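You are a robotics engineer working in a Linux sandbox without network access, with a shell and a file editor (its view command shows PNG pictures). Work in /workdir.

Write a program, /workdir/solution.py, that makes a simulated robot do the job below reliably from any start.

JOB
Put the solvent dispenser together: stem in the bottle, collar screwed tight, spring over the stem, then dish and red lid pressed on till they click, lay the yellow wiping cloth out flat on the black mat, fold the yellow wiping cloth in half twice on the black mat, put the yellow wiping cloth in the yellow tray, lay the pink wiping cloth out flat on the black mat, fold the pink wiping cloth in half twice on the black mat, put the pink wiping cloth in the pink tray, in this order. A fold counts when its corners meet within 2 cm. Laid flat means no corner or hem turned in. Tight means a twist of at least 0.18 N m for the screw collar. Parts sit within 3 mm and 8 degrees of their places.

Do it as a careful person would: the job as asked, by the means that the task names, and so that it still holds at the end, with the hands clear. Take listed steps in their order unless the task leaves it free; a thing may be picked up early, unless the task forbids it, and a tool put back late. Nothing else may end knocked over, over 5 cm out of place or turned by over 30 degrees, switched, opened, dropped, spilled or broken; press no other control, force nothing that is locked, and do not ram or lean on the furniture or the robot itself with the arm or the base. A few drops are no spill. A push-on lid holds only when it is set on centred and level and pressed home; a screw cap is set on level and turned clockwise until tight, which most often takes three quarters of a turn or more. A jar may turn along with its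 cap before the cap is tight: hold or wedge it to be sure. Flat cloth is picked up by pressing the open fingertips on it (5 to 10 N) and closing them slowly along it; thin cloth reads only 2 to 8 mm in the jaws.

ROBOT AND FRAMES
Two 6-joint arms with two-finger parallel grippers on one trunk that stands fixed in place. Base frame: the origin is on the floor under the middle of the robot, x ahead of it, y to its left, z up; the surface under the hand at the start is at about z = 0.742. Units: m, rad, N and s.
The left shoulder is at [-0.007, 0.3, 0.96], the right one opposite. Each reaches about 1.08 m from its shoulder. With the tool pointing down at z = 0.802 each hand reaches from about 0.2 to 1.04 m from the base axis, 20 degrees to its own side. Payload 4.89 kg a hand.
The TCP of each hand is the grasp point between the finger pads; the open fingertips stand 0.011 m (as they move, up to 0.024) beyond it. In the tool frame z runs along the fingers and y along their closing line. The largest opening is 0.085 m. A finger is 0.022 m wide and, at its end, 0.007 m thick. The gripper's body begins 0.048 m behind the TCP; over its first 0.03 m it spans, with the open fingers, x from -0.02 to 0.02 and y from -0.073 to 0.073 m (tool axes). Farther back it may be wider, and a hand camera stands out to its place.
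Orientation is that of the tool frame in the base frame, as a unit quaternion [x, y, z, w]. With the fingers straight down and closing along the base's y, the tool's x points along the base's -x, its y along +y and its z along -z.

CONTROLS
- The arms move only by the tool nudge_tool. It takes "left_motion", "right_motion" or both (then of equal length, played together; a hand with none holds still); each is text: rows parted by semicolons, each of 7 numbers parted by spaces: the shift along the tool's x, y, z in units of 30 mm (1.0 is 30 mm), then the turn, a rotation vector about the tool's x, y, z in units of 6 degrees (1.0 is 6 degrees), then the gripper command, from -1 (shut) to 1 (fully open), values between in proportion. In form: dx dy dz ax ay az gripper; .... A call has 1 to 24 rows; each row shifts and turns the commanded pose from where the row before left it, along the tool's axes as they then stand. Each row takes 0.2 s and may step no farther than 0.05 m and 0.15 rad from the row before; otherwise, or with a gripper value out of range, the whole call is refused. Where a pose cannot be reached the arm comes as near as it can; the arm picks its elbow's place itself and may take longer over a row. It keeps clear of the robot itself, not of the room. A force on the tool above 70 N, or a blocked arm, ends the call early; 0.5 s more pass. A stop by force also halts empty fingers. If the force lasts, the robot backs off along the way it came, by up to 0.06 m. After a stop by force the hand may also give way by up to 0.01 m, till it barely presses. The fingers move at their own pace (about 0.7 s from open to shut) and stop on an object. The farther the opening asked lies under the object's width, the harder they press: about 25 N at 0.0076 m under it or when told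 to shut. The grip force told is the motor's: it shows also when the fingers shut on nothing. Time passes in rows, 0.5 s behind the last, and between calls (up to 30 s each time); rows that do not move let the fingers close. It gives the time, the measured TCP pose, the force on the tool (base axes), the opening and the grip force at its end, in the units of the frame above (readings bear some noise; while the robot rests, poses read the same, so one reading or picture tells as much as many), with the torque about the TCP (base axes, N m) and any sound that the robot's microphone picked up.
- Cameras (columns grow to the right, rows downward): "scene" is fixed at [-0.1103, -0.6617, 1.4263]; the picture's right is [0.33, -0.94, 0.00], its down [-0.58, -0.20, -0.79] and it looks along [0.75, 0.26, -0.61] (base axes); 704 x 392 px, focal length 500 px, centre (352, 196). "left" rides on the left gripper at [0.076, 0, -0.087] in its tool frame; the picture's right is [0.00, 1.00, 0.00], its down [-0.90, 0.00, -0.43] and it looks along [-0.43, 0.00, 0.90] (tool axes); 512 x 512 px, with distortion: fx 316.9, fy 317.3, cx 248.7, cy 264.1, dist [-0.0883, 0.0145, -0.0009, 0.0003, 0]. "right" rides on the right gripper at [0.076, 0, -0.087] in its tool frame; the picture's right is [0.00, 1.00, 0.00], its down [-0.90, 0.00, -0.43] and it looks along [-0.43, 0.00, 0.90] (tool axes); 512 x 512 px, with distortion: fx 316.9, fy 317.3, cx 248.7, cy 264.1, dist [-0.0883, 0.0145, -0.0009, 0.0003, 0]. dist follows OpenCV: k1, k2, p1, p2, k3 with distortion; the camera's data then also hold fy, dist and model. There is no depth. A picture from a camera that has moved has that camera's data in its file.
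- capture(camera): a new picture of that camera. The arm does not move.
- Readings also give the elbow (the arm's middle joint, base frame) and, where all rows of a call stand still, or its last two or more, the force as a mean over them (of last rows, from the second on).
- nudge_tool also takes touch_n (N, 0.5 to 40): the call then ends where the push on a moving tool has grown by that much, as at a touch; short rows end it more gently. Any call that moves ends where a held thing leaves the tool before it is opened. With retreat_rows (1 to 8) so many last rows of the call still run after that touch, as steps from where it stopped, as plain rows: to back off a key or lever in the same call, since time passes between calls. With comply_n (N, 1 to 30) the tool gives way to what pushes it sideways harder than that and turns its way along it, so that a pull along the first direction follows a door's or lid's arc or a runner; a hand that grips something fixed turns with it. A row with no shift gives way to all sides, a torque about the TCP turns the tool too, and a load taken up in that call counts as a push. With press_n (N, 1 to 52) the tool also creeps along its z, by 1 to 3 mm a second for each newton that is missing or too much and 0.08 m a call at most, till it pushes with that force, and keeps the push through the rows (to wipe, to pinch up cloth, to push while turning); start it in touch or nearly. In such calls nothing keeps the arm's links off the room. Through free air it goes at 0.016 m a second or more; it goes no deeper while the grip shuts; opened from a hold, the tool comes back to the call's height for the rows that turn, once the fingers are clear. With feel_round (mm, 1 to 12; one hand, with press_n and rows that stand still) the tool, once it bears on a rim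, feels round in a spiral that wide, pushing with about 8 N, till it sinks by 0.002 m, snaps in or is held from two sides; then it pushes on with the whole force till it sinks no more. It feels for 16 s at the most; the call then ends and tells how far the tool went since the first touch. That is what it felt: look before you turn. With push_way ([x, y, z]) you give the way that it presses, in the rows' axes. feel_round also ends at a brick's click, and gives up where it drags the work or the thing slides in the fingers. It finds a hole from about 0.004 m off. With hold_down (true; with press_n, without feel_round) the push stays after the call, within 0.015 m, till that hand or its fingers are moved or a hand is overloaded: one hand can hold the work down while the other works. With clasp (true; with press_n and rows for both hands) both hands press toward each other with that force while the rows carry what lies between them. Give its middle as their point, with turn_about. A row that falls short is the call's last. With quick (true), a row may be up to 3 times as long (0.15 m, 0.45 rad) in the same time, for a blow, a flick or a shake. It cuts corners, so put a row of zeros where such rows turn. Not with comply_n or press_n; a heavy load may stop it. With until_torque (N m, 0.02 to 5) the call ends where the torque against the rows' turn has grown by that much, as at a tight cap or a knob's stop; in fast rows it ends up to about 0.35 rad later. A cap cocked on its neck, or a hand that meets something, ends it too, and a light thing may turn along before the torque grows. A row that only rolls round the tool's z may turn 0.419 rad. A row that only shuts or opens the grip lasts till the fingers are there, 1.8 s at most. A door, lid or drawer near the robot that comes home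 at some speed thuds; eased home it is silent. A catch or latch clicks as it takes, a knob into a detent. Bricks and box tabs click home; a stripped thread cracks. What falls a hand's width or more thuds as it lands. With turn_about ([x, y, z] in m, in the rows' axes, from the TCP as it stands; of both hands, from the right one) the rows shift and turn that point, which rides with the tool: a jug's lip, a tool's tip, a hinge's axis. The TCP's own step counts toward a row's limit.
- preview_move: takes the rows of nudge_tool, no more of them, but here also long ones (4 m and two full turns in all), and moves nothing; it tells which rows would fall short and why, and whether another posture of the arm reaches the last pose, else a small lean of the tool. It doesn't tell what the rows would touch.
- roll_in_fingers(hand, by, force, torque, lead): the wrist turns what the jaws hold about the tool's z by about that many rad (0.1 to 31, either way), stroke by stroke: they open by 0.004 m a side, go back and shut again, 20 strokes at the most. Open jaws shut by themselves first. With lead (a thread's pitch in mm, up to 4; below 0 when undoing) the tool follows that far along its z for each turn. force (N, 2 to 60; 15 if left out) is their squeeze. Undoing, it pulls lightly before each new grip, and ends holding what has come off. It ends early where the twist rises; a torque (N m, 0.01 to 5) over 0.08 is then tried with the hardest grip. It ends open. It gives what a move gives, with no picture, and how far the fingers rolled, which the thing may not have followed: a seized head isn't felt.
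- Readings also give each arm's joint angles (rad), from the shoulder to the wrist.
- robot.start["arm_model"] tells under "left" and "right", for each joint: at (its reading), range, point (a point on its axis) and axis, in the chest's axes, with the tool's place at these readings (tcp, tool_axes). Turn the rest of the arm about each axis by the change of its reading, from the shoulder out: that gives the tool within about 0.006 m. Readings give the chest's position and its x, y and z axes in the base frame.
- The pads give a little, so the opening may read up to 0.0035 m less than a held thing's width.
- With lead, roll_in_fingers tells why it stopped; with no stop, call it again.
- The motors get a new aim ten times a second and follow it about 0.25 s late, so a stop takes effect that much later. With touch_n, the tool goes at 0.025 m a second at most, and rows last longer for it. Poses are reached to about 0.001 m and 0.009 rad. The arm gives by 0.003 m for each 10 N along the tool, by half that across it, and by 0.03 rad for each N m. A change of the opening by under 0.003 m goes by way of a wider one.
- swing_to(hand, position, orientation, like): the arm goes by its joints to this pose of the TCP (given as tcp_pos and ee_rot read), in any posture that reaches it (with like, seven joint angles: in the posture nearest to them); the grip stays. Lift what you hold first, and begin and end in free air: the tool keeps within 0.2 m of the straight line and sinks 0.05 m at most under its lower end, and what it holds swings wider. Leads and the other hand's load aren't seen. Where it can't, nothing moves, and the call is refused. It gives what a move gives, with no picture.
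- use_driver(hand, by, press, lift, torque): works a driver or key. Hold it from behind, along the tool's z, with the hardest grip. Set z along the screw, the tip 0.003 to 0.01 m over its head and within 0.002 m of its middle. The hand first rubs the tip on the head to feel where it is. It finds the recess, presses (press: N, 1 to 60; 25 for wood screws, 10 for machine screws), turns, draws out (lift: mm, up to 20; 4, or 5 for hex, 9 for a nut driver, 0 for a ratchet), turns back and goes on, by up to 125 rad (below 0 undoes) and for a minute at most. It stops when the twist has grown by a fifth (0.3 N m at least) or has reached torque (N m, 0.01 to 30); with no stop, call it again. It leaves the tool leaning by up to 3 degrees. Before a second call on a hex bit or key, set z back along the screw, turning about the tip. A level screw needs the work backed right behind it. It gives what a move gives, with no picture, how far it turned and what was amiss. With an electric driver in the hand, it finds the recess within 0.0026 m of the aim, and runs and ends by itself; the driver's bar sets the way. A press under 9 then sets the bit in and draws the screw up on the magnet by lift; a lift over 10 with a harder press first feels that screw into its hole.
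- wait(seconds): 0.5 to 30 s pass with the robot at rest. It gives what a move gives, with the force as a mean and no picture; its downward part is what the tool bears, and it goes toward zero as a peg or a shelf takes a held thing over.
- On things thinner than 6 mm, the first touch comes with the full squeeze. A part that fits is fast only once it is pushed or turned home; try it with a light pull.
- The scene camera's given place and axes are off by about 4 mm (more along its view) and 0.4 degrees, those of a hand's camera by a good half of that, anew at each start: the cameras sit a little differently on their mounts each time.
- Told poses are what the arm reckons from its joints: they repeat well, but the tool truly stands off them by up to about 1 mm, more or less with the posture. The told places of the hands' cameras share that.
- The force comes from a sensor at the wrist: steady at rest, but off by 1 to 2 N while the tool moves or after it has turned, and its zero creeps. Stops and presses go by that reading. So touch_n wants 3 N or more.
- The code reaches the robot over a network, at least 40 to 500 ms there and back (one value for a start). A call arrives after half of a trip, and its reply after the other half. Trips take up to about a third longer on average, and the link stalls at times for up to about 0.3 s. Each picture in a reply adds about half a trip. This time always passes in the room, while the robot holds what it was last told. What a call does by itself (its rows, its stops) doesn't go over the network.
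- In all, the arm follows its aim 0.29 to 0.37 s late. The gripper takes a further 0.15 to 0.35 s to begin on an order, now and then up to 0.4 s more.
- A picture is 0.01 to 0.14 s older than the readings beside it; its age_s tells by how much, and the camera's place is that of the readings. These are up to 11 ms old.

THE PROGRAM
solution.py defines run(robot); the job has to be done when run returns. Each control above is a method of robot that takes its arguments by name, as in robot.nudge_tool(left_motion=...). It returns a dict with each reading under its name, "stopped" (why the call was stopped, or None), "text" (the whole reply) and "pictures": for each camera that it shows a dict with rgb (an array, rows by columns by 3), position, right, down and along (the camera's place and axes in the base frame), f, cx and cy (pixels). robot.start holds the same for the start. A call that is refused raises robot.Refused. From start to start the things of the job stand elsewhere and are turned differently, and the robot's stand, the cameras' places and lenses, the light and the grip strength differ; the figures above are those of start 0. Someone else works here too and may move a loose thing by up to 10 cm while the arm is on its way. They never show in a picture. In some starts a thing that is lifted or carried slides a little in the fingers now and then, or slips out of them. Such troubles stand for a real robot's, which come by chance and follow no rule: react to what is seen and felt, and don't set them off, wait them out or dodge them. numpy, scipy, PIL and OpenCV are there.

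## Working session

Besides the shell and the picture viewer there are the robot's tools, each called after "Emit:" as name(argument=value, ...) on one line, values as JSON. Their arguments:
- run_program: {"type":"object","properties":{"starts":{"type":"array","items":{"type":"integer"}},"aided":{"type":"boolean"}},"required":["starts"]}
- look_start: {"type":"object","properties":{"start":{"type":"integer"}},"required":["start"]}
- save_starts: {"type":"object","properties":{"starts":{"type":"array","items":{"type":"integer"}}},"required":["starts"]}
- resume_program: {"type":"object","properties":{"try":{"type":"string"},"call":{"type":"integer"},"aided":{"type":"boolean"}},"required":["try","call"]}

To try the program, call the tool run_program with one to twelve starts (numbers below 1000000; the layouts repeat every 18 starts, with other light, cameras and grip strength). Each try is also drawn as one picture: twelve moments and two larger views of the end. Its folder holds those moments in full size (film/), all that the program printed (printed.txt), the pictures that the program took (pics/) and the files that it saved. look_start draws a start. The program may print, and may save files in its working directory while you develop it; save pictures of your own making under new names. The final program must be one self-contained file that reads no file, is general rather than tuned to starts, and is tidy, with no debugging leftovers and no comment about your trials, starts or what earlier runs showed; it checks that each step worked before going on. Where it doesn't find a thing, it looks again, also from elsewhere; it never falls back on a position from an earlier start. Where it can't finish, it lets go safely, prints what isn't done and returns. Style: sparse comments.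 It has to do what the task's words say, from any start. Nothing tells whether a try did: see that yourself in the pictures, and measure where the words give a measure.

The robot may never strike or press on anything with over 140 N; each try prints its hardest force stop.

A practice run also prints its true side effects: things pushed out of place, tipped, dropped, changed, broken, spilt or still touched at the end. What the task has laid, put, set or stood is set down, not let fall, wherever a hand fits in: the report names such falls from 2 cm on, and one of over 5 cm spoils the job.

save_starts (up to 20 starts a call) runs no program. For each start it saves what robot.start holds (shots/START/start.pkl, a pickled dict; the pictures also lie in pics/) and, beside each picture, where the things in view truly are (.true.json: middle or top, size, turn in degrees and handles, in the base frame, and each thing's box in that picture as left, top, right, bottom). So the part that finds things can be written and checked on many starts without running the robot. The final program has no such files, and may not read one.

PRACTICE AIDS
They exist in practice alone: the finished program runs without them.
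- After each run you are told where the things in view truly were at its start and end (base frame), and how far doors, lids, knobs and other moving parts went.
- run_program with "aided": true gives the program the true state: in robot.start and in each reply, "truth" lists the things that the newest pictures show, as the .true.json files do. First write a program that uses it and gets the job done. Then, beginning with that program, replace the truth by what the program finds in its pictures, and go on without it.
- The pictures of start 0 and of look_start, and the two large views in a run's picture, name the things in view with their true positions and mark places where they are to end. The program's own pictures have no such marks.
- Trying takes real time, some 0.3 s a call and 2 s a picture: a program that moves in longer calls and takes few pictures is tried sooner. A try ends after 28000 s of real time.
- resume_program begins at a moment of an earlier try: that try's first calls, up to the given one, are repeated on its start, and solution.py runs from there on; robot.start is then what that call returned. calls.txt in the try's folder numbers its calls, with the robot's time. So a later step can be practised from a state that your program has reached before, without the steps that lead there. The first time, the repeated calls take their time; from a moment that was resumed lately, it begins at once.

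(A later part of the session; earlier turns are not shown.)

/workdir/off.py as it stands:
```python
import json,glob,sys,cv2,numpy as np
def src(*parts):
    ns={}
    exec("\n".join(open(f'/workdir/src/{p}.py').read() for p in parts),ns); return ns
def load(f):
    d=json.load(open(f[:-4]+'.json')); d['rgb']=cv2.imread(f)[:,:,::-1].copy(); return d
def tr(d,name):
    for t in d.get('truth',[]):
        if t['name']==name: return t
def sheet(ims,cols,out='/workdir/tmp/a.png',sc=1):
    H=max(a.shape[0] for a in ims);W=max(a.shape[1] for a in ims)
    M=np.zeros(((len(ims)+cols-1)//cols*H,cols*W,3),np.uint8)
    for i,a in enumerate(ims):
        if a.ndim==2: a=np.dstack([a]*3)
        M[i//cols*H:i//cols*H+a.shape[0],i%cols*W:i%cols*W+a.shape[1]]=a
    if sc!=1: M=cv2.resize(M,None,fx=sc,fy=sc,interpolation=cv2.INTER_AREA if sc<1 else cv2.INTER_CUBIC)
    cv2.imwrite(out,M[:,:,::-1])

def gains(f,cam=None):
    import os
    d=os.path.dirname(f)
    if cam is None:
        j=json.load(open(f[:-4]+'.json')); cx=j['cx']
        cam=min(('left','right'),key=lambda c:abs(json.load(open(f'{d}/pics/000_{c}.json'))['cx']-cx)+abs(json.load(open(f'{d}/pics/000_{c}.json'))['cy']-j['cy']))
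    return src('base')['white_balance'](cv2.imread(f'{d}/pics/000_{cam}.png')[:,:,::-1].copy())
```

```bash
cd /workdir && cat story.py r2.py; python3 story.py 030; ls runs | tail -15; ls runs/030_start450 runs/030_start450/* | head -80
```

```text
import sys,glob,re
# one line per run: the sequence of steps
for r in sorted(glob.glob('runs/%s*'%sys.argv[1])):
    out=[]; op=None
    for l in open(r+'/log.txt'):
        w=l.split()
        if l.startswith('  T'):
            m=re.search(r'\]\] ([\d.]+)',l); 
            out.append({'lay':'','heap':'PICK','fold1':'F1','fold2':'F2'}.get(w[1],w[1])+('(%s)'%m.group(1).lstrip('0') if w[1]=='lay' else ''))
        elif w[0]=='took': out.append(w[1][0]+('A' if w[2]=='0.014' else 'Q')+('' if float(w[3])>=.0008 else '-'))
        elif w[0]=='closed' and w[1]=='0.032': out.append('RELAY')
        elif w[0]=='pinched' and min(eval(l[8:]))<=.0012: out.append('miss')
        elif w[0]=='unroll': out.append('unroll')
        elif w[0]=='scooped': out.append('sc%.1f'%(1000*float(w[2])))
        elif w[0] in('TROUBLE','FAILED'): out.append('!!'+' '.join(w[1:])[-42:]+'!!')
        elif w[0]=='end': out.append('END '+re.search(r'spread (\S+)',l).group(1))
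        elif w[0]=='DONE': out.append(l.strip())
    print(r[9:],' '.join(out))
import sys,glob,os,re
from off import *
# r2.py batch cols size tags...
b,cols,size=sys.argv[1],int(sys.argv[2]),int(sys.argv[3]); tags=sys.argv[4:]
ims=[]
for r in sorted(glob.glob(f'runs/{b}*'),key=lambda s:(s[:8],int(s.split('start')[1]))):
    fs=[f for f in sorted(glob.glob(r+'/v*.png'),key=lambda f:int(re.search(r'/v(\d+)',f).group(1))) if f.split('_')[-1][:-4] in tags][-cols:]
    for k in range(cols):
        a=np.zeros((size,size,3),np.uint8)
        if k<len(fs):
            a=cv2.imread(fs[k])[:,:,::-1]
            if a.shape[0]==a.shape[1] and a.shape[0]>550:
                lab=a[-40:,:220].copy(); a=a[70:-70,70:-70].copy(); a[-40:,:220]=lab
            a=cv2.resize(a,(size,size),interpolation=cv2.INTER_AREA)
            cv2.putText(a,r.split('start')[1]+' '+os.path.basename(fs[k])[1:-4],(2,12),0,.42,(0,255,255),1)
        ims.append(a)
sheet(ims,cols*int(os.environ.get('K',1)))
start427 (.27) PICK lA- lA- lA- lA- lA- lA- lA- lA- !! corner of the pink cloth was caught 198.1!! (.25) PICK lA rQ- rQ- rQ (.52) RELAY (.97) unroll (.98) RELAY (.93) unroll (.98) F1 sc2.3 F1 !!orners of the pink cloth do not meet 454.6!! !!the corners of the pink cloth do not meet!!
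start445 (.27) PICK lA !!nk cloth was not carried to its place 74.4!! !!the arm keeps running into something 90.8!! !!the arm keeps running into something!!
start450 (.25) PICK lA rQ (.66) RELAY (.9) unroll (.99) F1 sc4.0 F2 sc5.9 END 10/16 DONE 207.6
start463 (.27) PICK lA rQ (.52) RELAY (.96) unroll (.98) F1 sc6.4 F2 sc10.0 END 26/27 DONE 200.1
start468 (.33) PICK lA rQ (.34) PICK lA rQ (.35) RELAY miss (.36) PICK lA rQ (.34) PICK lA rQ (.4) RELAY miss (.39) RELAY miss (.39) PICK lA rQ (.6) RELAY (.9) unroll (.98) F1 sc1.9 F1 !!ners of the yellow cloth do not meet 514.6!! (.46) RELAY (.48) RELAY (.58) PICK lA !!w cloth was not carried to its place 623.5!! !! yellow cloth was not carried to its place!!
start481 (.27) PICK lA rQ (.69) RELAY (.97) unroll (1.0) F1 !!orners of the pink cloth do not meet 157.1!! (.51) RELAY miss (.49) RELAY (.62) PICK lA rQ (.73) RELAY (.95) unroll (.99) F1 sc3.2 F1 sc3.5 F2 sc3.2 END 30/30 DONE 409.4
start486 (.33) PICK lA- lA rQ (.71) RELAY (.97) unroll (.99) RELAY (.9) unroll (1.0) F1 sc10.0 F2 !!ners of the yellow cloth do not meet 258.1!! (.32) PICK lA rQ (.61) RELAY (.31) PICK lA rQ (.58) PICK lA rA lA rQ (.34) RELAY miss (.34) PICK lA rQ (.55) RELAY (.95) unroll (.98) F1 !!ners of the yellow cloth do not meet 797.5!! !!he corners of the yellow cloth do not meet!!
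start499 (.34) PICK lA rQ (.66) RELAY miss (.68) RELAY (.93) unroll (.98) RELAY (.9) unroll (1.0) F1 !!ners of the yellow cloth do not meet 231.7!! (.52) RELAY (.5) RELAY (.54) PICK lA rA lA rQ (.34) RELAY (.35) RELAY miss (.34) PICK lA rA lA rQ (.34) PICK lA rA lA rQ (.55) RELAY (.95) unroll (.96) RELAY miss (.88) PICK lA rQ (.64) RELAY (.92) unroll (.98) F1 sc4.0 F2 sc8.1 END 18/22 DONE 1103.2
start504 (.25) PICK lA rQ (.4) PICK lA rQ (.34) !!a place is out of reach 167.1!! (.34) !!a place is out of reach 183.7!! !!a place is out of reach!!
start517 (.34) PICK lA rQ (.51) RELAY (.95) unroll (.98) F1 !!ners of the yellow cloth do not meet 152.8!! (.51) RELAY (.58) RELAY (.55) PICK miss (.53) RELAY (.61) RELAY (.65) PICK lA rQ (.65) RELAY (.93) unroll (.98) RELAY (.9) unroll (.98) F1 sc4.9 F2 !!ners of the yellow cloth do not meet 489.4!! !!he corners of the yellow cloth do not meet!!
start522 (.33) PICK lA rQ (.38) RELAY miss (.39) RELAY miss (.38) PICK miss (.38) PICK lA rQ (.63) RELAY (.88) unroll (.98) F1 sc2.4 F1 sc2.8 F1 !!ners of the yellow cloth do not meet 378.8!! (.46) RELAY (.6) RELAY (.62) PICK lA rQ (.6) RELAY (.91) unroll (.98) F1 sc5.6 F2 sc3.6 END 22/25 DONE 689.3
start540 (.25) PICK lA rQ (.73) RELAY (.98) unroll (.98) F1 sc2.8 F1 sc3.2 F1 !!orners of the pink cloth do not meet 194.2!! (.49) RELAY miss (.47) RELAY (.49) PICK lA rA lA rQ (.49) PICK lA rQ (.3) PICK lA rQ (.65) RELAY (.91) unroll (.98) F1 !!orners of the pink cloth do not meet 667.4!! !!the corners of the pink cloth do not meet!!
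027_start396
028_start396
029_start396
030_start427
030_start445
030_start450
030_start463
030_start468
030_start481
030_start486
030_start499
030_start504
030_start517
030_start522
030_start540
runs/030_start450/calls.txt
runs/030_start450/film.png
runs/030_start450/log.txt
runs/030_start450/printed.txt
runs/030_start450/s01_lay.json
runs/030_start450/s01_lay.png
runs/030_start450/s03_heap.json
runs/030_start450/s03_heap.png
runs/030_start450/s07_lay.json
runs/030_start450/s07_lay.png
runs/030_start450/s09_lay.json
runs/030_start450/s09_lay.png
runs/030_start450/s11_lay.json
runs/030_start450/s11_lay.png
runs/030_start450/s14_fold1.json
runs/030_start450/s14_fold1.png
runs/030_start450/s16_tray.json
runs/030_start450/s16_tray.png
runs/030_start450/s17_fold2.json
runs/030_start450/s17_fold2.png
runs/030_start450/s19_end.json
runs/030_start450/s19_end.png
runs/030_start450/solution.py
runs/030_start450/trace.txt
runs/030_start450/v02_lay.png
runs/030_start450/v04_heap.png
runs/030_start450/v05_pre.png
runs/030_start450/v06_pre.png
runs/030_start450/v08_lay.png
runs/030_start450/v10_lay.png
runs/030_start450/v12_lay.png
runs/030_start450/v13_hang.png
runs/030_start450/v15_fold1.png
runs/030_start450/v18_fold2.png
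runs/030_start450/v20_end.png

runs/030_start450:
calls.txt
film
film.png
log.txt
pics
printed.txt
s01_lay.json
s01_lay.png
s03_heap.json
s03_heap.png
s07_lay.json
s07_lay.png
s09_lay.json
s09_lay.png
s11_lay.json
s11_lay.png
s14_fold1.json
s14_fold1.png
s16_tray.json
s16_tray.png
s17_fold2.json
s17_fold2.png
s19_end.json
s19_end.png
solution.py
trace.txt
v02_lay.png
v04_heap.png
v05_pre.png
v06_pre.png
v08_lay.png
v10_lay.png
v12_lay.png
v13_hang.png
v15_fold1.png
v18_fold2.png
v20_end.png

runs/030_start450/film:
00_0s.png
01_18s.png
02_32s.png
03_52s.png
```

```bash
cd /workdir && for r in runs/030_*; do echo $r; grep -E "T fold|misfit|scooped|touch|S hang|closed 0.04 |^  end" $r/log.txt | grep -A1 -B0 -E "T fold|scooped|S hang|closed 0.04 |^  end" | grep -v "^--" | cut -c1-190; done 2>&1 | head -150
```

```text
runs/030_start427
closed 0.04 [0.0023, 0.0023] 428.3
  S hang [[0.569, -0.356, 0.784], [0.577, -0.357, 0.784], [0.559, -0.629, 0.786], [0.559, -0.628, 0.789]] 0.09 0.92
  T fold1 [[0.567, -0.333, 0.745], [0.571, -0.334, 0.747], [0.563, -0.609, 0.743], [0.558, -0.607, 0.743]] 0.49 0.754 
misfit short [-1.0, 5.0, 4.0, 1.0] long [5.0, 5.0] dent 0 area 1.0199 True
scooped 0.045 0.0023 0.0002 449.4
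  T fold1 [[0.567, -0.333, 0.745], [0.571, -0.334, 0.747], [0.555, -0.608, 0.743], [0.549, -0.601, 0.743]] 0.47 0.76 
misfit short [6.0, 25.0, 4.0, 1.0] long [-1.0, 5.0] dent 15 area 0.9716 True
runs/030_start445
runs/030_start450
closed 0.04 [0.0025, 0.0019] 149.1
  S hang [[0.629, -0.28, 0.785], [0.617, -0.297, 0.785], [0.612, -0.568, 0.802], [0.621, -0.551, 0.79]] 0.11 0.92
  T fold1 [[0.611, -0.277, 0.743], [0.611, -0.292, 0.743], [0.603, -0.565, 0.745], [0.615, -0.551, 0.749]] 0.52 0.755 
misfit short [-0.0, 5.0, 3.0, 2.0] long [13.0, 5.0] dent 0 area 1.0381 True
scooped 0.045 0.004 0.0032 171.2
  T fold2 [[0.61, -0.278, 0.743], [0.611, -0.292, 0.743], [0.595, -0.279, 0.763], [0.608, -0.278, 0.745]] 0.26 0.764 
misfit short [1.0, 0.0, 4.0, 5.0] long [5.0, 6.0] dent 0 area 1.0456 True
scooped 0.035 0.0059 0.0009 194.3
  end      [[-1, 10, 1], [-4, 1, 14], [1, 6, 2]] spread 10/16 K [0.829, -0.662, 0.745] top 0.765 open 0.26 gap 0.0853
runs/030_start463
closed 0.04 [0.0024, 0.0024] 141.9
  S hang [[0.551, -0.635, 0.8], [0.57, -0.36, 0.781], [0.563, -0.358, 0.782], [0.56, -0.624, 0.794]] 0.1 0.92
  T fold1 [[0.563, -0.61, 0.753], [0.571, -0.332, 0.748], [0.566, -0.331, 0.746], [0.536, -0.592, 0.752]] 0.49 0.761 
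misfit short [2.0, 7.0, -4.0, -0.0] long [8.0, 4.0] dent 1 area 1.0239 True
scooped 0.045 0.0064 0.001 163.6
  T fold2 [[0.562, -0.321, 0.753], [0.57, -0.332, 0.748], [0.566, -0.332, 0.746], [0.552, -0.341, 0.749]] 0.25 0.765 
misfit short [2.0, -4.0, -5.0, 7.0] long [8.0, 8.0] dent 4 area 1.0507 True
scooped 0.035 0.01 0.0015 186.6
  end      [[-4, 6, 8], [3, 2, 2], [-7, -20, 2]] spread 26/27 K [0.782, -0.691, 0.748] top 0.767 open 0.27 gap 0.0852
runs/030_start468
closed 0.04 [0.0077, 0.0025] 488.7
  S hang [[0.665, -0.578, 0.825], [0.593, -0.568, 0.788], [0.61, -0.3, 0.786], [0.642, -0.308, 0.782]] 0.19 0.921
  T fold1 [[0.615, -0.561, 0.746], [0.617, -0.553, 0.746], [0.61, -0.278, 0.748], [0.617, -0.284, 0.749]] 0.49 0.759 
misfit short [7.0, 11.0, 1.0, 4.0] long [7.0, 2.0] dent 0 area 0.9915 True
scooped 0.045 0.0019 -0.0001 509.9
  T fold1 [[0.606, -0.549, 0.746], [0.608, -0.542, 0.745], [0.61, -0.278, 0.748], [0.617, -0.284, 0.749]] 0.46 0.763 
misfit short [25.0, 20.0, 15.0, 3.0] long [-5.0, 4.0] dent 3 area 0.931 True
runs/030_start481
closed 0.04 [0.0024, 0.0032] 143.2
  S hang [[0.551, -0.345, 0.783], [0.555, -0.354, 0.782], [0.558, -0.627, 0.812], [0.547, -0.613, 0.783]] 0.12 0.921
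  T fold1 [[0.565, -0.331, 0.745], [0.567, -0.338, 0.745], [0.559, -0.615, 0.744], [0.565, -0.608, 0.743]] 0.51 0.758 
misfit short [3.0, 16.0, -4.0, 4.0] long [7.0, 4.0] dent 1 area 1.0026 True
closed 0.04 [0.0019, 0.0019] 337.9
  S hang [[0.575, -0.35, 0.782], [0.567, -0.355, 0.784], [0.559, -0.627, 0.785], [0.566, -0.624, 0.782]] 0.09 0.92
  T fold1 [[0.569, -0.331, 0.748], [0.566, -0.336, 0.743], [0.556, -0.613, 0.746], [0.565, -0.607, 0.743]] 0.5 0.756 
misfit short [-1.0, 3.0, 4.0, 1.0] long [6.0, 4.0] dent 2 area 1.0079 True
scooped 0.045 0.0032 0.0005 360.3
  T fold1 [[0.569, -0.331, 0.748], [0.566, -0.336, 0.743], [0.543, -0.605, 0.754], [0.555, -0.605, 0.745]] 0.48 0.759 
misfit short [0.0, 17.0, 5.0, -1.0] long [5.0, 4.0] dent 14 area 0.9768 True
scooped 0.052 0.0035 0.0042 373.8
  T fold2 [[0.569, -0.332, 0.749], [0.566, -0.336, 0.743], [0.55, -0.343, 0.749], [0.559, -0.313, 0.745]] 0.27 0.765 
misfit short [-4.0, -1.0, -6.0, 12.0] long [11.0, 6.0] dent 5 area 1.0612 True
scooped 0.035 0.0032 0.0004 395.9
  end      [[1, 4, 6], [-3, -20, 8], [-8, 10, 6]] spread 30/30 K [0.788, -0.706, 0.745] top 0.767 open 0.26 gap 0.0853
runs/030_start486
closed 0.04 [0.0024, 0.0024] 217.9
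  S hang [[0.626, -0.57, 0.786], [0.619, -0.302, 0.789], [0.637, -0.297, 0.786], [0.633, -0.565, 0.782]] 0.08 0.921
  T fold1 [[0.617, -0.562, 0.748], [0.617, -0.285, 0.743], [0.618, -0.283, 0.755], [0.62, -0.555, 0.75]] 0.5 0.756 
misfit short [0.0, 5.0, -2.0, 2.0] long [7.0, 3.0] dent 0 area 1.0207 True
scooped 0.045 0.01 0.0017 241.1
  T fold2 [[0.653, -0.431, 0.743], [0.617, -0.285, 0.743], [0.617, -0.283, 0.754], [0.597, -0.276, 0.754]] 0.32 0.779 
misfit short [2.0, -21.0, -61.0, 3.0] long [72.0, 27.0] dent 5 area 1.2944 True
closed 0.04 [0.0028, 0.0024] 782.9
  S hang [[0.602, -0.582, 0.79], [0.597, -0.571, 0.785], [0.619, -0.306, 0.797], [0.645, -0.32, 0.79]] 0.11 0.921
  T fold1 [[0.619, -0.553, 0.743], [0.616, -0.543, 0.743], [0.609, -0.276, 0.744], [0.613, -0.283, 0.745]] 0.5 0.757 
misfit short [1.0, 3.0, 6.0, 18.0] long [5.0, 2.0] dent 0 area 1.0009 True
runs/030_start499
closed 0.04 [0.0019, 0.0019] 216.6
  S hang [[0.571, -0.622, 0.804], [0.569, -0.6, 0.785], [0.582, -0.335, 0.785], [0.566, -0.348, 0.785]] 0.1 0.919
  T fold1 [[0.543, -0.623, 0.743], [0.558, -0.607, 0.743], [0.566, -0.338, 0.744], [0.565, -0.346, 0.743]] 0.52 0.763 
misfit short [2.0, 21.0, -8.0, 2.0] long [12.0, 4.0] dent 2 area 1.0204 True
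closed 0.04 [0.0019, 0.0019] 1042.7
  S hang [[0.572, -0.374, 0.782], [0.579, -0.644, 0.79], [0.584, -0.648, 0.784], [0.576, -0.381, 0.781]] 0.09 0.92
  T fold1 [[0.558, -0.327, 0.743], [0.569, -0.604, 0.745], [0.573, -0.605, 0.754], [0.562, -0.333, 0.748]] 0.51 0.755 
misfit short [-4.0, 2.0, -1.0, 1.0] long [10.0, 6.0] dent 2 area 1.0375 True
scooped 0.045 0.004 0.0006 1066.5
  T fold2 [[0.558, -0.327, 0.743], [0.557, -0.331, 0.768], [0.559, -0.322, 0.761], [0.561, -0.332, 0.749]] 0.26 0.768 
misfit short [2.0, -4.0, -5.0, 1.0] long [9.0, 8.0] dent 3 area 1.0649 True
scooped 0.035 0.0081 0.0011 1091.2
  end      [[4, -14, 17], [1, 4, 12], [2, -1, 8]] spread 18/22 K [0.545, -0.698, 0.745] top 0.765 open 0.26 gap 0.0853
runs/030_start504
runs/030_start517
closed 0.04 [0.0023, 0.0023] 138.9
  S hang [[0.572, -0.632, 0.781], [0.578, -0.36, 0.792], [0.563, -0.351, 0.788], [0.57, -0.626, 0.784]] 0.08 0.92
  T fold1 [[0.569, -0.607, 0.747], [0.561, -0.333, 0.743], [0.559, -0.327, 0.743], [0.564, -0.604, 0.744]] 0.51 0.76 
misfit short [2.0, 4.0, 1.0, 22.0] long [4.0, 2.0] dent 1 area 0.993 True
closed 0.04 [0.002, 0.002] 451.6
  S hang [[0.588, -0.609, 0.783], [0.575, -0.606, 0.784], [0.566, -0.341, 0.787], [0.592, -0.345, 0.787]] 0.07 0.921
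  T fold1 [[0.568, -0.608, 0.748], [0.566, -0.605, 0.745], [0.564, -0.332, 0.743], [0.568, -0.335, 0.754]] 0.49 0.756 
misfit short [1.0, 3.0, 3.0, 1.0] long [3.0, 3.0] dent 0 area 1.0111 True
scooped 0.045 0.0049 0.001 474.2
  T fold2 [[0.549, -0.341, 0.751], [0.587, -0.485, 0.746], [0.564, -0.332, 0.743], [0.568, -0.335, 0.753]] 0.3 0.775 
misfit short [-2.0, -9.0, -38.0, 1.0] long [54.0, 17.0] dent 5 area 1.2144 True
runs/030_start522
closed 0.04 [0.002, 0.002] 330.6
  S hang [[0.633, -0.592, 0.79], [0.625, -0.582, 0.793], [0.604, -0.312, 0.783], [0.623, -0.317, 0.783]] 0.12 0.92
  T fold1 [[0.609, -0.566, 0.747], [0.6, -0.559, 0.743], [0.618, -0.284, 0.743], [0.619, -0.29, 0.748]] 0.49 0.757 
misfit short [10.0, 6.0, -2.0, 2.0] long [6.0, 4.0] dent 6 area 0.9902 True
scooped 0.045 0.0024 0.0007 356.7
  T fold1 [[0.606, -0.564, 0.746], [0.598, -0.556, 0.743], [0.618, -0.284, 0.743], [0.619, -0.29, 0.748]] 0.49 0.758 
misfit short [13.0, 15.0, 1.0, 3.0] long [4.0, 4.0] dent 2 area 0.9696 True
scooped 0.052 0.0028 0.0005 372.8
  T fold1 [[0.604, -0.552, 0.75], [0.594, -0.546, 0.743], [0.618, -0.284, 0.743], [0.619, -0.29, 0.748]] 0.46 0.764 
misfit short [13.0, 28.0, 13.0, 3.0] long [-9.0, 3.0] dent 19 area 0.9178 True
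closed 0.04 [0.002, 0.002] 622.3
  S hang [[0.623, -0.297, 0.784], [0.634, -0.299, 0.786], [0.629, -0.567, 0.781], [0.62, -0.567, 0.784]] 0.09 0.92
  T fold1 [[0.617, -0.281, 0.744], [0.617, -0.28, 0.748], [0.621, -0.556, 0.745], [0.619, -0.555, 0.744]] 0.49 0.753 
misfit short [-2.0, 5.0, 1.0, 5.0] long [5.0, 3.0] dent 1 area 1.0005 True
scooped 0.045 0.0056 0.0012 649.1
  T fold2 [[0.617, -0.281, 0.744], [0.617, -0.28, 0.748], [0.613, -0.274, 0.76], [0.599, -0.292, 0.76]] 0.25 0.77 
misfit short [4.0, 1.0, -6.0, 5.0] long [9.0, 4.0] dent 6 area 1.017 True
scooped 0.035 0.0036 0.0022 676.0
  end      [[-1, 2, 5], [-7, 5, 14], [-18, -12, 13]] spread 22/25 K [0.579, -0.65, 0.746] top 0.766 open 0.26 gap 0.0848
runs/030_start540
closed 0.04 [0.0024, 0.002] 146.7
  S hang [[0.615, -0.27, 0.784], [0.609, -0.275, 0.783], [0.609, -0.551, 0.789], [0.607, -0.541, 0.783]] 0.07 0.92
  T fold1 [[0.618, -0.282, 0.744], [0.615, -0.287, 0.743], [0.614, -0.564, 0.746], [0.617, -0.555, 0.745]] 0.5 0.755 
misfit short [-1.0, 8.0, -4.0, 2.0] long [8.0, 4.0] dent 2 area 1.0146 True
scooped 0.045 0.0028 0.0014 173.4
  T fold1 [[0.616, -0.285, 0.744], [0.614, -0.289, 0.743], [0.608, -0.567, 0.746], [0.616, -0.56, 0.744]] 0.51 0.758 
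misfit short [-5.0, 9.0, 5.0, 2.0] long [7.0, 3.0] dent 1 area 1.0049 True
scooped 0.052 0.0032 0.0005 187.8
  T fold1 [[0.616, -0.285, 0.744], [0.614, -0.289, 0.743], [0.585, -0.559, 0.743], [0.604, -0.556, 0.743]] 0.49 0.765 
misfit short [7.0, 21.0, 9.0, 3.0] long [-3.0, 4.0] dent 13 area 0.9508 True
closed 0.04 [0.0024, 0.0036] 651.9
  S hang [[0.6, -0.585, 0.805], [0.602, -0.318, 0.781], [0.605, -0.302, 0.783], [0.613, -0.569, 0.783]] 0.1 0.921
  T fold1 [[0.6, -0.57, 0.744], [0.615, -0.297, 0.743], [0.617, -0.286, 0.743], [0.612, -0.558, 0.743]] 0.52 0.756 
misfit short [1.0, 17.0, -4.0, 4.0] long [10.0, 3.0] dent 2 area 1.013 True
```

```bash
cd /workdir && cat > z10.py <<'E'
import sys,glob,re,os
from off import *
b,size,cols=sys.argv[1],int(sys.argv[2]),int(sys.argv[3]); tags=sys.argv[4:]
ims=[]
for r in sorted(glob.glob(f'runs/{b}*'),key=lambda s:(s[:8],int(s.split('start')[1]))):
    for f in sorted(glob.glob(r+'/v*.png'),key=lambda f:int(re.search(r'/v(\d+)',f).group(1))):
        if f.split('_')[-1][:-4] in tags:
            a=cv2.imread(f)[:,:,::-1]
            if a.shape[0]==a.shape[1] and a.shape[0]>550:
                c=int(os.environ.get('C',120)); a=a[c:-c,c:-c].copy()
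            a=cv2.resize(a,(size,size),interpolation=cv2.INTER_AREA)
            cv2.putText(a,r.split('start')[1]+' '+os.path.basename(f)[1:-4],(2,12),0,.42,(0,255,255),1)
            ims.append(a)
sheet(ims,cols)
E
python3 z10.py 030 300 5 fold1; cat off.py
```

```text
import json,glob,sys,cv2,numpy as np
def src(*parts):
    ns={}
    exec("\n".join(open(f'/workdir/src/{p}.py').read() for p in parts),ns); return ns
def load(f):
    d=json.load(open(f[:-4]+'.json')); d['rgb']=cv2.imread(f)[:,:,::-1].copy(); return d
def tr(d,name):
    for t in d.get('truth',[]):
        if t['name']==name: return t
def sheet(ims,cols,out='/workdir/tmp/a.png',sc=1):
    H=max(a.shape[0] for a in ims);W=max(a.shape[1] for a in ims)
    M=np.zeros(((len(ims)+cols-1)//cols*H,cols*W,3),np.uint8)
    for i,a in enumerate(ims):
        if a.ndim==2: a=np.dstack([a]*3)
        M[i//cols*H:i//cols*H+a.shape[0],i%cols*W:i%cols*W+a.shape[1]]=a
    if sc!=1: M=cv2.resize(M,None,fx=sc,fy=sc,interpolation=cv2.INTER_AREA if sc<1 else cv2.INTER_CUBIC)
    cv2.imwrite(out,M[:,:,::-1])

def gains(f,cam=None):
    import os
    d=os.path.dirname(f)
    if cam is None:
        j=json.load(open(f[:-4]+'.json')); cx=j['cx']
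        cam=min(('left','right'),key=lambda c:abs(json.load(open(f'{d}/pics/000_{c}.json'))['cx']-cx)+abs(json.load(open(f'{d}/pics/000_{c}.json'))['cy']-j['cy']))
    return src('base')['white_balance'](cv2.imread(f'{d}/pics/000_{cam}.png')[:,:,::-1].copy())
```

View /workdir/tmp/a.png

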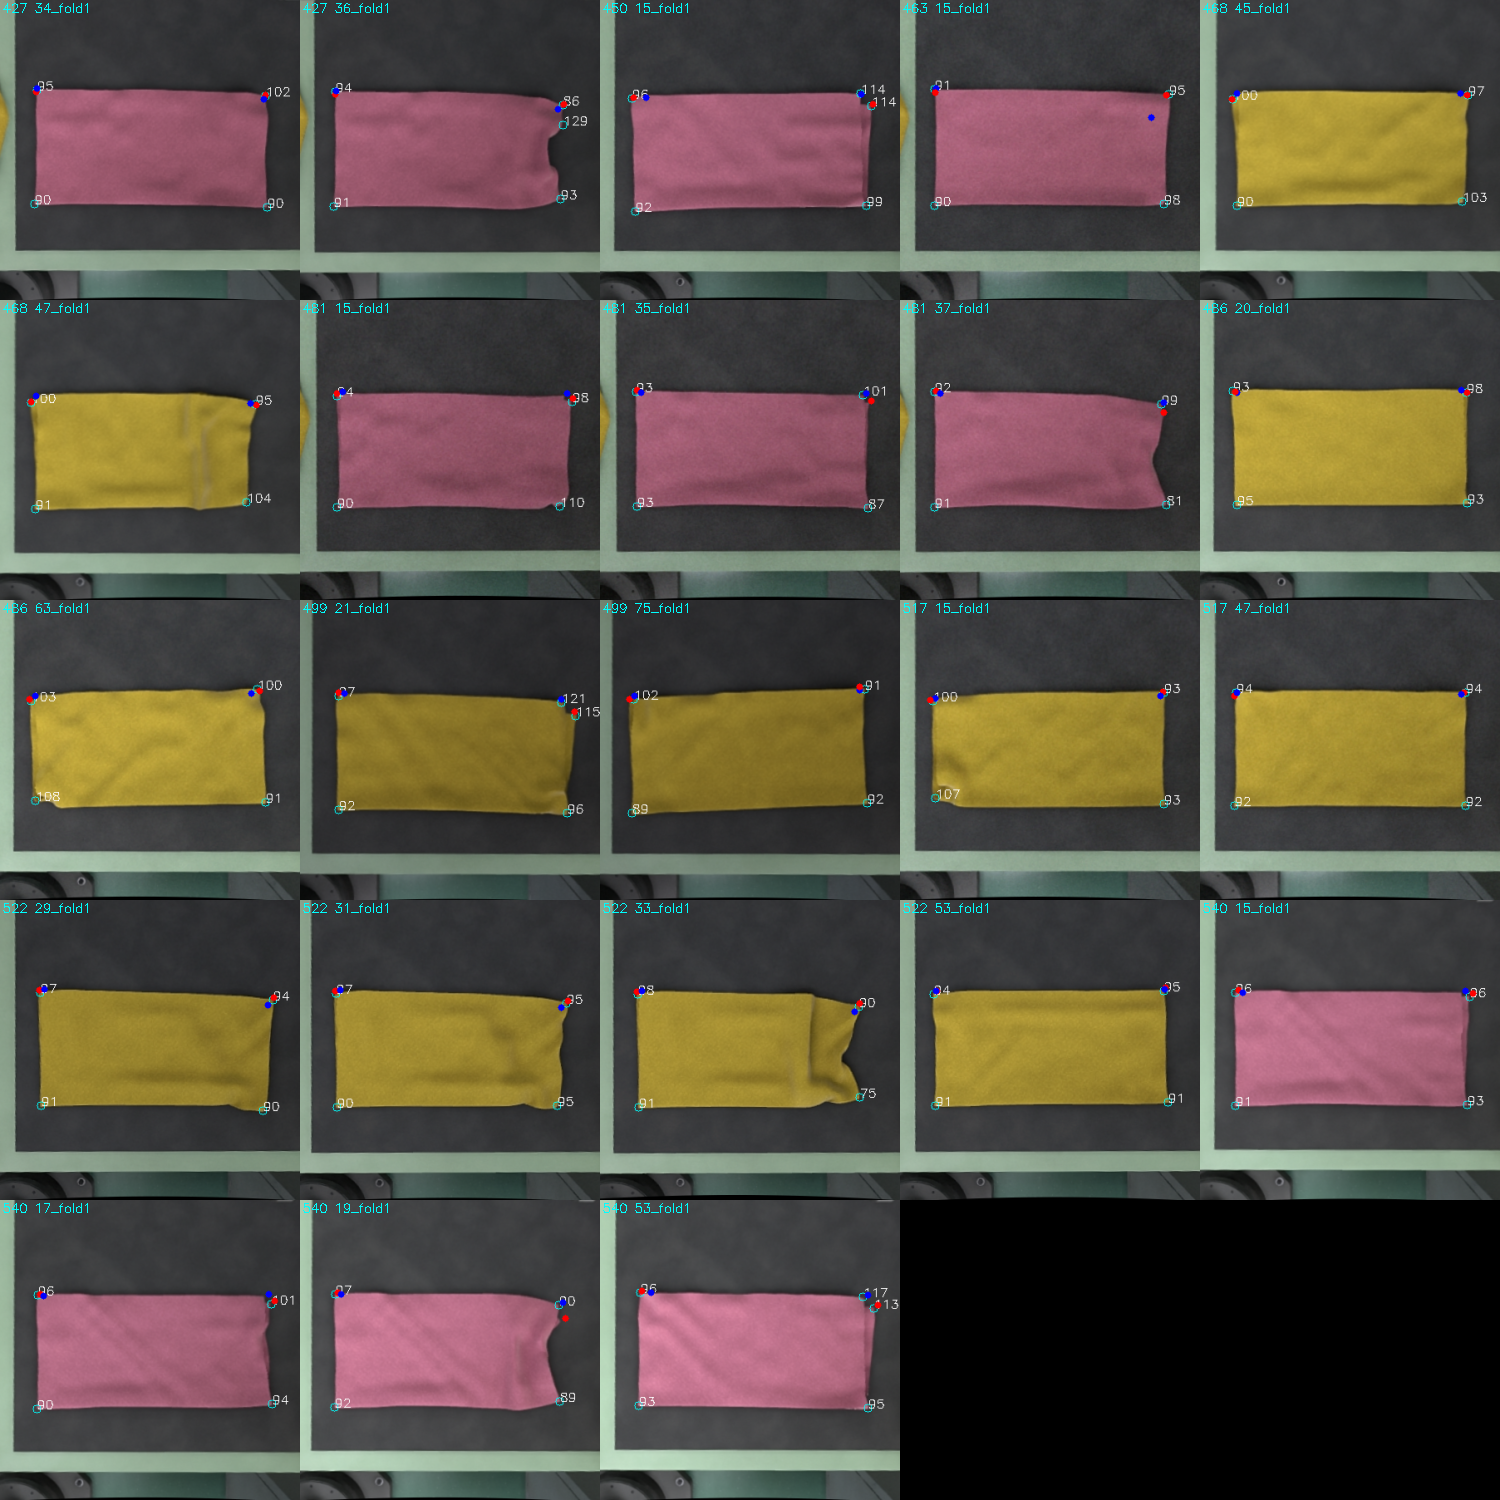

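```bash
cd /workdir && python3 -c "import mujoco" 2>&1 | tail -1; C=190 python3 z10.py 030 375 4 fold2 end
```

```text
(no output)
```

View /workdir/tmp/a.png

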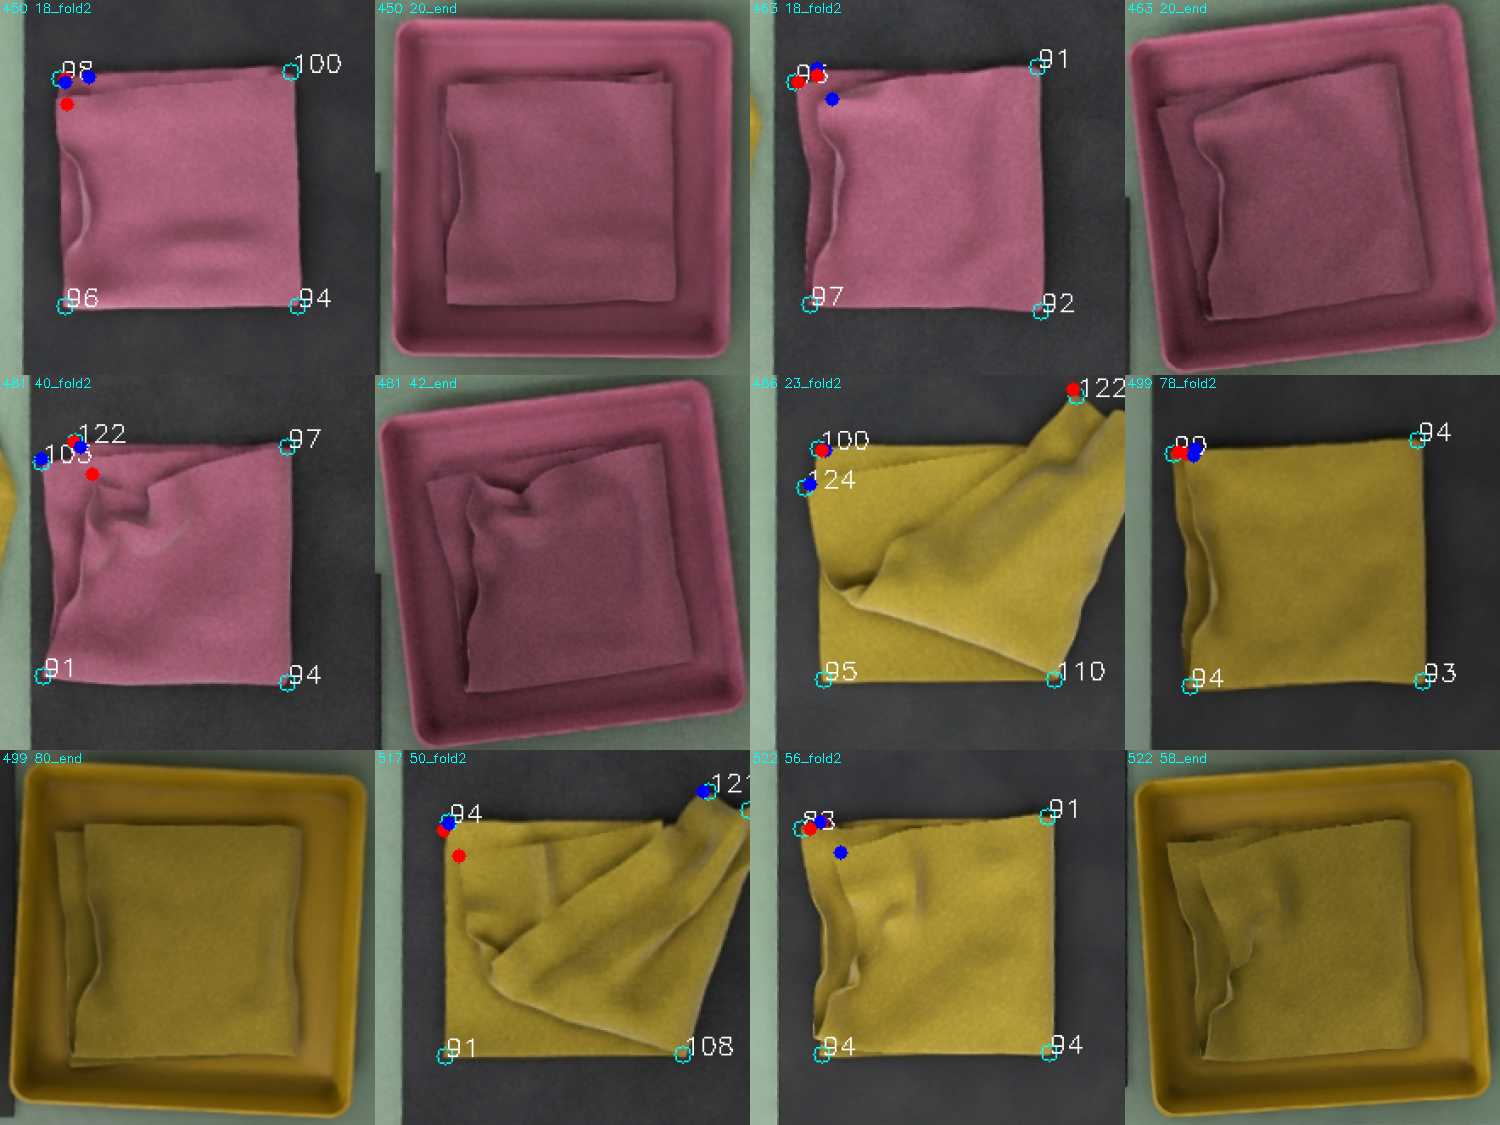

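```bash
cd /workdir
grep -n "STOP\|limit\|blocked\|reach" runs/030_start445/trace.txt | cut -c1-330; echo; sed -n '/^6[0-9]\.\|^7[0-9]\.\|^8[0-9]\./p' runs/030_start445/trace.txt | cut -c1-200; echo; cat runs/030_start445/log.txt | cut -c1-200; grep -n "limit\|blocked\|reach\|left the" runs/030_start468/trace.txt | cut -c1-330
```

```text
40:74.4 l n13 [0.5003, -0.0399, 1.1745] [-1.3, -0.0, -0.0] F [1.9, -1.0, -3.9] Tz 0.05 gap 0.0016 38.0   ["right hand out of reach, approached as far as the arm can: row 5 (row 5: the arm would meet the robot's body; short by 0.004 m and 0.0 rad)"]
41:74.4 r n13 [0.4058, -0.1699, 0.9381] [1.2, 1.19, 0.01] F [-2.3, 7.6, -6.0] Tz -0.69 gap 0.0452 0.0   ["right hand out of reach, approached as far as the arm can: row 5 (row 5: the arm would meet the robot's body; short by 0.004 m and 0.0 rad)"]
46:83.5 l n18 [0.51, -0.4212, 0.8784] [-1.11, 0.22, 0.01] F [3.1, -1.1, -2.8] Tz -0.06 gap 0.0016 37.8   ['left hand out of reach, approached as far as the arm can: row 16 (row 16: the arm would meet the other arm; short by 0.031 m and 0.035 rad)']
48:88.0 l n4 [0.5147, -0.4262, 0.9473] [-1.1, 0.37, 0.01] F [4.0, 0.7, -7.9] Tz -0.25 gap 0.0504 0.1   the force on the tool passed its limit at 90 ['stops so far: 1, the hardest at 90 N']
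49:89.2 l n17 [0.5135, -0.4104, 0.9367] [-1.1, 0.32, -0.0] F [9.3, -12.1, -8.5] Tz -0.08 gap 0.0852 0.1   the force on the tool passed its limit at 91 ['stops so far: 2, the hardest at 91 N']
50:89.2 r n17 [0.4183, -0.2783, 1.0122] [1.43, 1.06, -0.27] F [-8.8, 18.4, -2.2] Tz -0.55 gap 0.0836 0.0   the force on the tool passed its limit at 91 ['stops so far: 2, the hardest at 91 N']
53:94.1 l n14 [0.5149, -0.4012, 0.9544] [-1.07, 0.39, -0.02] F [5.7, -5.9, -5.6] Tz -0.04 gap 0.0852 0.2   the force on the tool passed its limit at 70 ['stops so far: 4, the hardest at 112 N']

60.1 l n3 [0.4994, -0.0405, 1.174] [-1.2, 0.0, -0.0] F [2.8, -0.9, -2.4] Tz 0.01 gap 0.0016 37.5   
60.1 r n3 [0.4239, -0.2356, 0.9598] [1.19, 1.19, 0.0] F [-2.6, 7.9, -5.9] Tz -0.76 gap 0.0852 0.1   
62.8 l n7 [0.4998, -0.0408, 1.1749] [-0.4, 0.0, -0.0] F [0.7, -1.1, -1.1] Tz -0.02 gap 0.0016 38.2   
65.5 l n7 [0.5, -0.0398, 1.1745] [0.4, 0.0, 0.0] F [-0.5, 0.6, 1.4] Tz -0.03 gap 0.0016 37.8   
68.3 l n7 [0.5001, -0.0399, 1.1743] [1.2, 0.0, 0.0] F [-2.1, 1.0, 3.6] Tz -0.03 gap 0.0016 37.9   
72.5 l n14 [0.5002, -0.0398, 1.174] [-0.64, -0.0, -0.0] F [1.7, -0.1, -1.9] Tz 0.07 gap 0.0016 37.4   
72.5 r n14 [0.4093, -0.1831, 0.9418] [1.2, 1.19, 0.0] F [-2.6, 7.2, -5.9] Tz -0.71 gap 0.0452 0.0   
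74.4 l n13 [0.5003, -0.0399, 1.1745] [-1.3, -0.0, -0.0] F [1.9, -1.0, -3.9] Tz 0.05 gap 0.0016 38.0   ["right hand out of reach, approached as far as the arm can: row 5 (row 5: the arm would meet the 
74.4 r n13 [0.4058, -0.1699, 0.9381] [1.2, 1.19, 0.01] F [-2.3, 7.6, -6.0] Tz -0.69 gap 0.0452 0.0   ["right hand out of reach, approached as far as the arm can: row 5 (row 5: the arm would meet the r
75.5 r n1 [0.4059, -0.17, 0.938] [1.19, 1.19, 0.01] F [-2.5, 7.9, -6.0] Tz -0.75 gap 0.0452 0.0   
76.6 r n1 [0.406, -0.17, 0.9589] [1.19, 1.19, 0.01] F [-2.4, 7.8, -6.0] Tz -0.72 gap 0.0452 0.2   
78.1 r n3 [0.4094, -0.2731, 1.0004] [1.19, 1.19, 0.0] F [-1.8, 7.8, -6.2] Tz -0.67 gap 0.0852 0.1   
79.2 l n1 [0.5006, -0.0396, 1.1792] [-1.3, -0.0, -0.0] F [2.1, -1.0, -3.7] Tz 0.07 gap 0.0016 37.6   
83.5 l n18 [0.51, -0.4212, 0.8784] [-1.11, 0.22, 0.01] F [3.1, -1.1, -2.8] Tz -0.06 gap 0.0016 37.8   ['left hand out of reach, approached as far as the arm can: row 16 (row 16: the arm would meet the
86.3 l n6 [0.5101, -0.4211, 0.8784] [-1.1, 0.22, 0.01] F [2.2, -0.8, -3.4] Tz -0.03 gap 0.0504 0.1   
88.0 l n4 [0.5147, -0.4262, 0.9473] [-1.1, 0.37, 0.01] F [4.0, 0.7, -7.9] Tz -0.25 gap 0.0504 0.1   the force on the tool passed its limit at 90 ['stops so far: 1, the hardest at 90 N']
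89.2 l n17 [0.5135, -0.4104, 0.9367] [-1.1, 0.32, -0.0] F [9.3, -12.1, -8.5] Tz -0.08 gap 0.0852 0.1   the force on the tool passed its limit at 91 ['stops so far: 2, the hardest at 91 N']
89.2 r n17 [0.4183, -0.2783, 1.0122] [1.43, 1.06, -0.27] F [-8.8, 18.4, -2.2] Tz -0.55 gap 0.0836 0.0   the force on the tool passed its limit at 91 ['stops so far: 2, the hardest at 91 N']

pink mat [0.5499, -0.485, 0.742]
  T lay [[0.783, -0.186, 0.746], [0.797, -0.268, 0.764], [0.741, -0.188, 0.799], [0.791, -0.073, 0.741]] 0.27 0.807 
hems [] spread 0.2494 14.7
  T heap [[0.783, -0.186, 0.746], [0.797, -0.268, 0.764], [0.741, -0.188, 0.799], [0.791, -0.073, 0.741]] 0.27 0.807 
closed 0.05 [0.002] 25.0
pinched [0.002]
scan left len 0.2424 40.7
  H pre [[0.494, -0.078, 0.937], [0.521, 0.037, 0.928], [0.531, -0.082, 1.162], [0.451, -0.072, 1.18]]
took left 0.014 0.0016 48.5
scan right len 0.2436 68.3
TROUBLE the pink cloth was not carried to its place 74.4
TROUBLE the arm keeps running into something 90.8
FAILED the arm keeps running into something
103:168.9 l n1 [0.6917, -0.2886, 0.7779] [-1.65, 0.21, 0.0] F [-0.1, -0.2, -0.2] Tz 0.01 gap 0.0 17.7   the held thing left the tool; the commanded  
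104:168.9 r n1 [0.6689, -0.5518, 0.7765] [1.49, -0.0, -0.0] F [-0.1, 0.1, -0.2] Tz -0.04 gap 0.0028 22.1   the held thing left the tool; the commanded  
201:329.5 l n1 [0.7137, -0.2483, 0.7749] [-1.96, 0.2, 0.0] F [-0.4, -0.3, -0.3] Tz -0.03 gap 0.0028 21.3   the held thing left the tool; the commanded  
202:329.5 r n1 [0.6262, -0.4627, 0.7779] [1.19, 0.0, 0.0] F [0.4, 0.3, -0.2] Tz -0.04 gap 0.0003 0.0   the held thing left the tool; the commanded  
215:346.5 l n1 [0.7314, -0.2536, 0.776] [-2.08, 0.6, 0.06] F [-0.8, 0.2, -0.9] Tz 0.09 gap 0.0019 15.4   the held thing left the tool; the commanded  
216:346.5 r n1 [0.6268, -0.4634, 0.7774] [1.11, -0.0, 0.0] F [-0.1, 0.2, -0.5] Tz 0.01 gap 0.0 0.1   the held thing left the tool; the commanded  
398:623.5 l n7 [0.5, -0.0401, 1.2383] [-0.69, 0.0, 0.0] F [1.5, 2.5, -0.4] Tz -0.01 gap 0.0 17.7   the held thing left the tool; the commanded  
```

```bash
cd /workdir && python3 - <<'E'
import glob,re,os
from off import *
ims=[]
for r,n in (('427',8),('445',1),('486',2)):
    fs=sorted(glob.glob(f'runs/030_start{r}/v*_pre.png'),key=lambda f:int(re.search(r'/v(\d+)',f).group(1)))[:n]
    for f in fs[:: 2 if n==8 else 1]:
        a=cv2.imread(f)[:,:,::-1].copy(); a=cv2.resize(a,(375,375)); cv2.putText(a,r+' '+os.path.basename(f),(2,12),0,.42,(0,255,255),1); ims.append(a)
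fs=sorted(glob.glob('runs/030_start445/film/*.png')); print(fs)
a=cv2.imread(fs[-3])[:,:,::-1]; ims.append(cv2.resize(a[:, 100:500],(375,375)))
sheet(ims,4)
E
grep -E "scan|took| H " runs/030_start427/log.txt | head -14 | cut -c1-170
```

```text
['runs/030_start445/film/00_0s.png', 'runs/030_start445/film/01_12s.png', 'runs/030_start445/film/02_19s.png', 'runs/030_start445/film/03_30s.png', 'runs/030_start445/film/04_36s.png', 'runs/030_start445/film/05_46s.png', 'runs/030_start445/film/06_54s.png', 'runs/030_start445/film/07_66s.png', 'runs/030_start445/film/08_73s.png', 'runs/030_start445/film/09_83s.png', 'runs/030_start445/film/10_89s.png', 'runs/030_start445/film/11_99s.png']
scan left len 0.2557 40.7
  H pre [[0.514, -0.083, 0.939], [0.499, 0.035, 0.919], [0.535, -0.086, 1.143], [0.48, -0.096, 1.178]]
took left 0.014 0.0 46.7
scan left len 0.2657 59.2
  H pre [[0.535, -0.071, 0.934], [0.525, 0.018, 0.906], [0.492, -0.092, 1.129], [0.504, -0.101, 1.186]]
took left 0.014 0.0 64.9
scan left len 0.2716 78.5
  H pre [[0.545, -0.052, 0.932], [0.496, 0.02, 0.903], [0.524, -0.09, 1.131], [0.525, -0.098, 1.183]]
took left 0.014 0.0 84.3
scan left len 0.274 99.7
  H pre [[0.544, -0.056, 0.935], [0.495, 0.019, 0.901], [0.521, -0.09, 1.13], [0.514, -0.099, 1.181]]
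took left 0.014 0.0 106.6
scan left len 0.2751 121.9
  H pre [[0.543, -0.055, 0.935], [0.496, 0.018, 0.9], [0.52, -0.092, 1.129], [0.511, -0.099, 1.178]]
```

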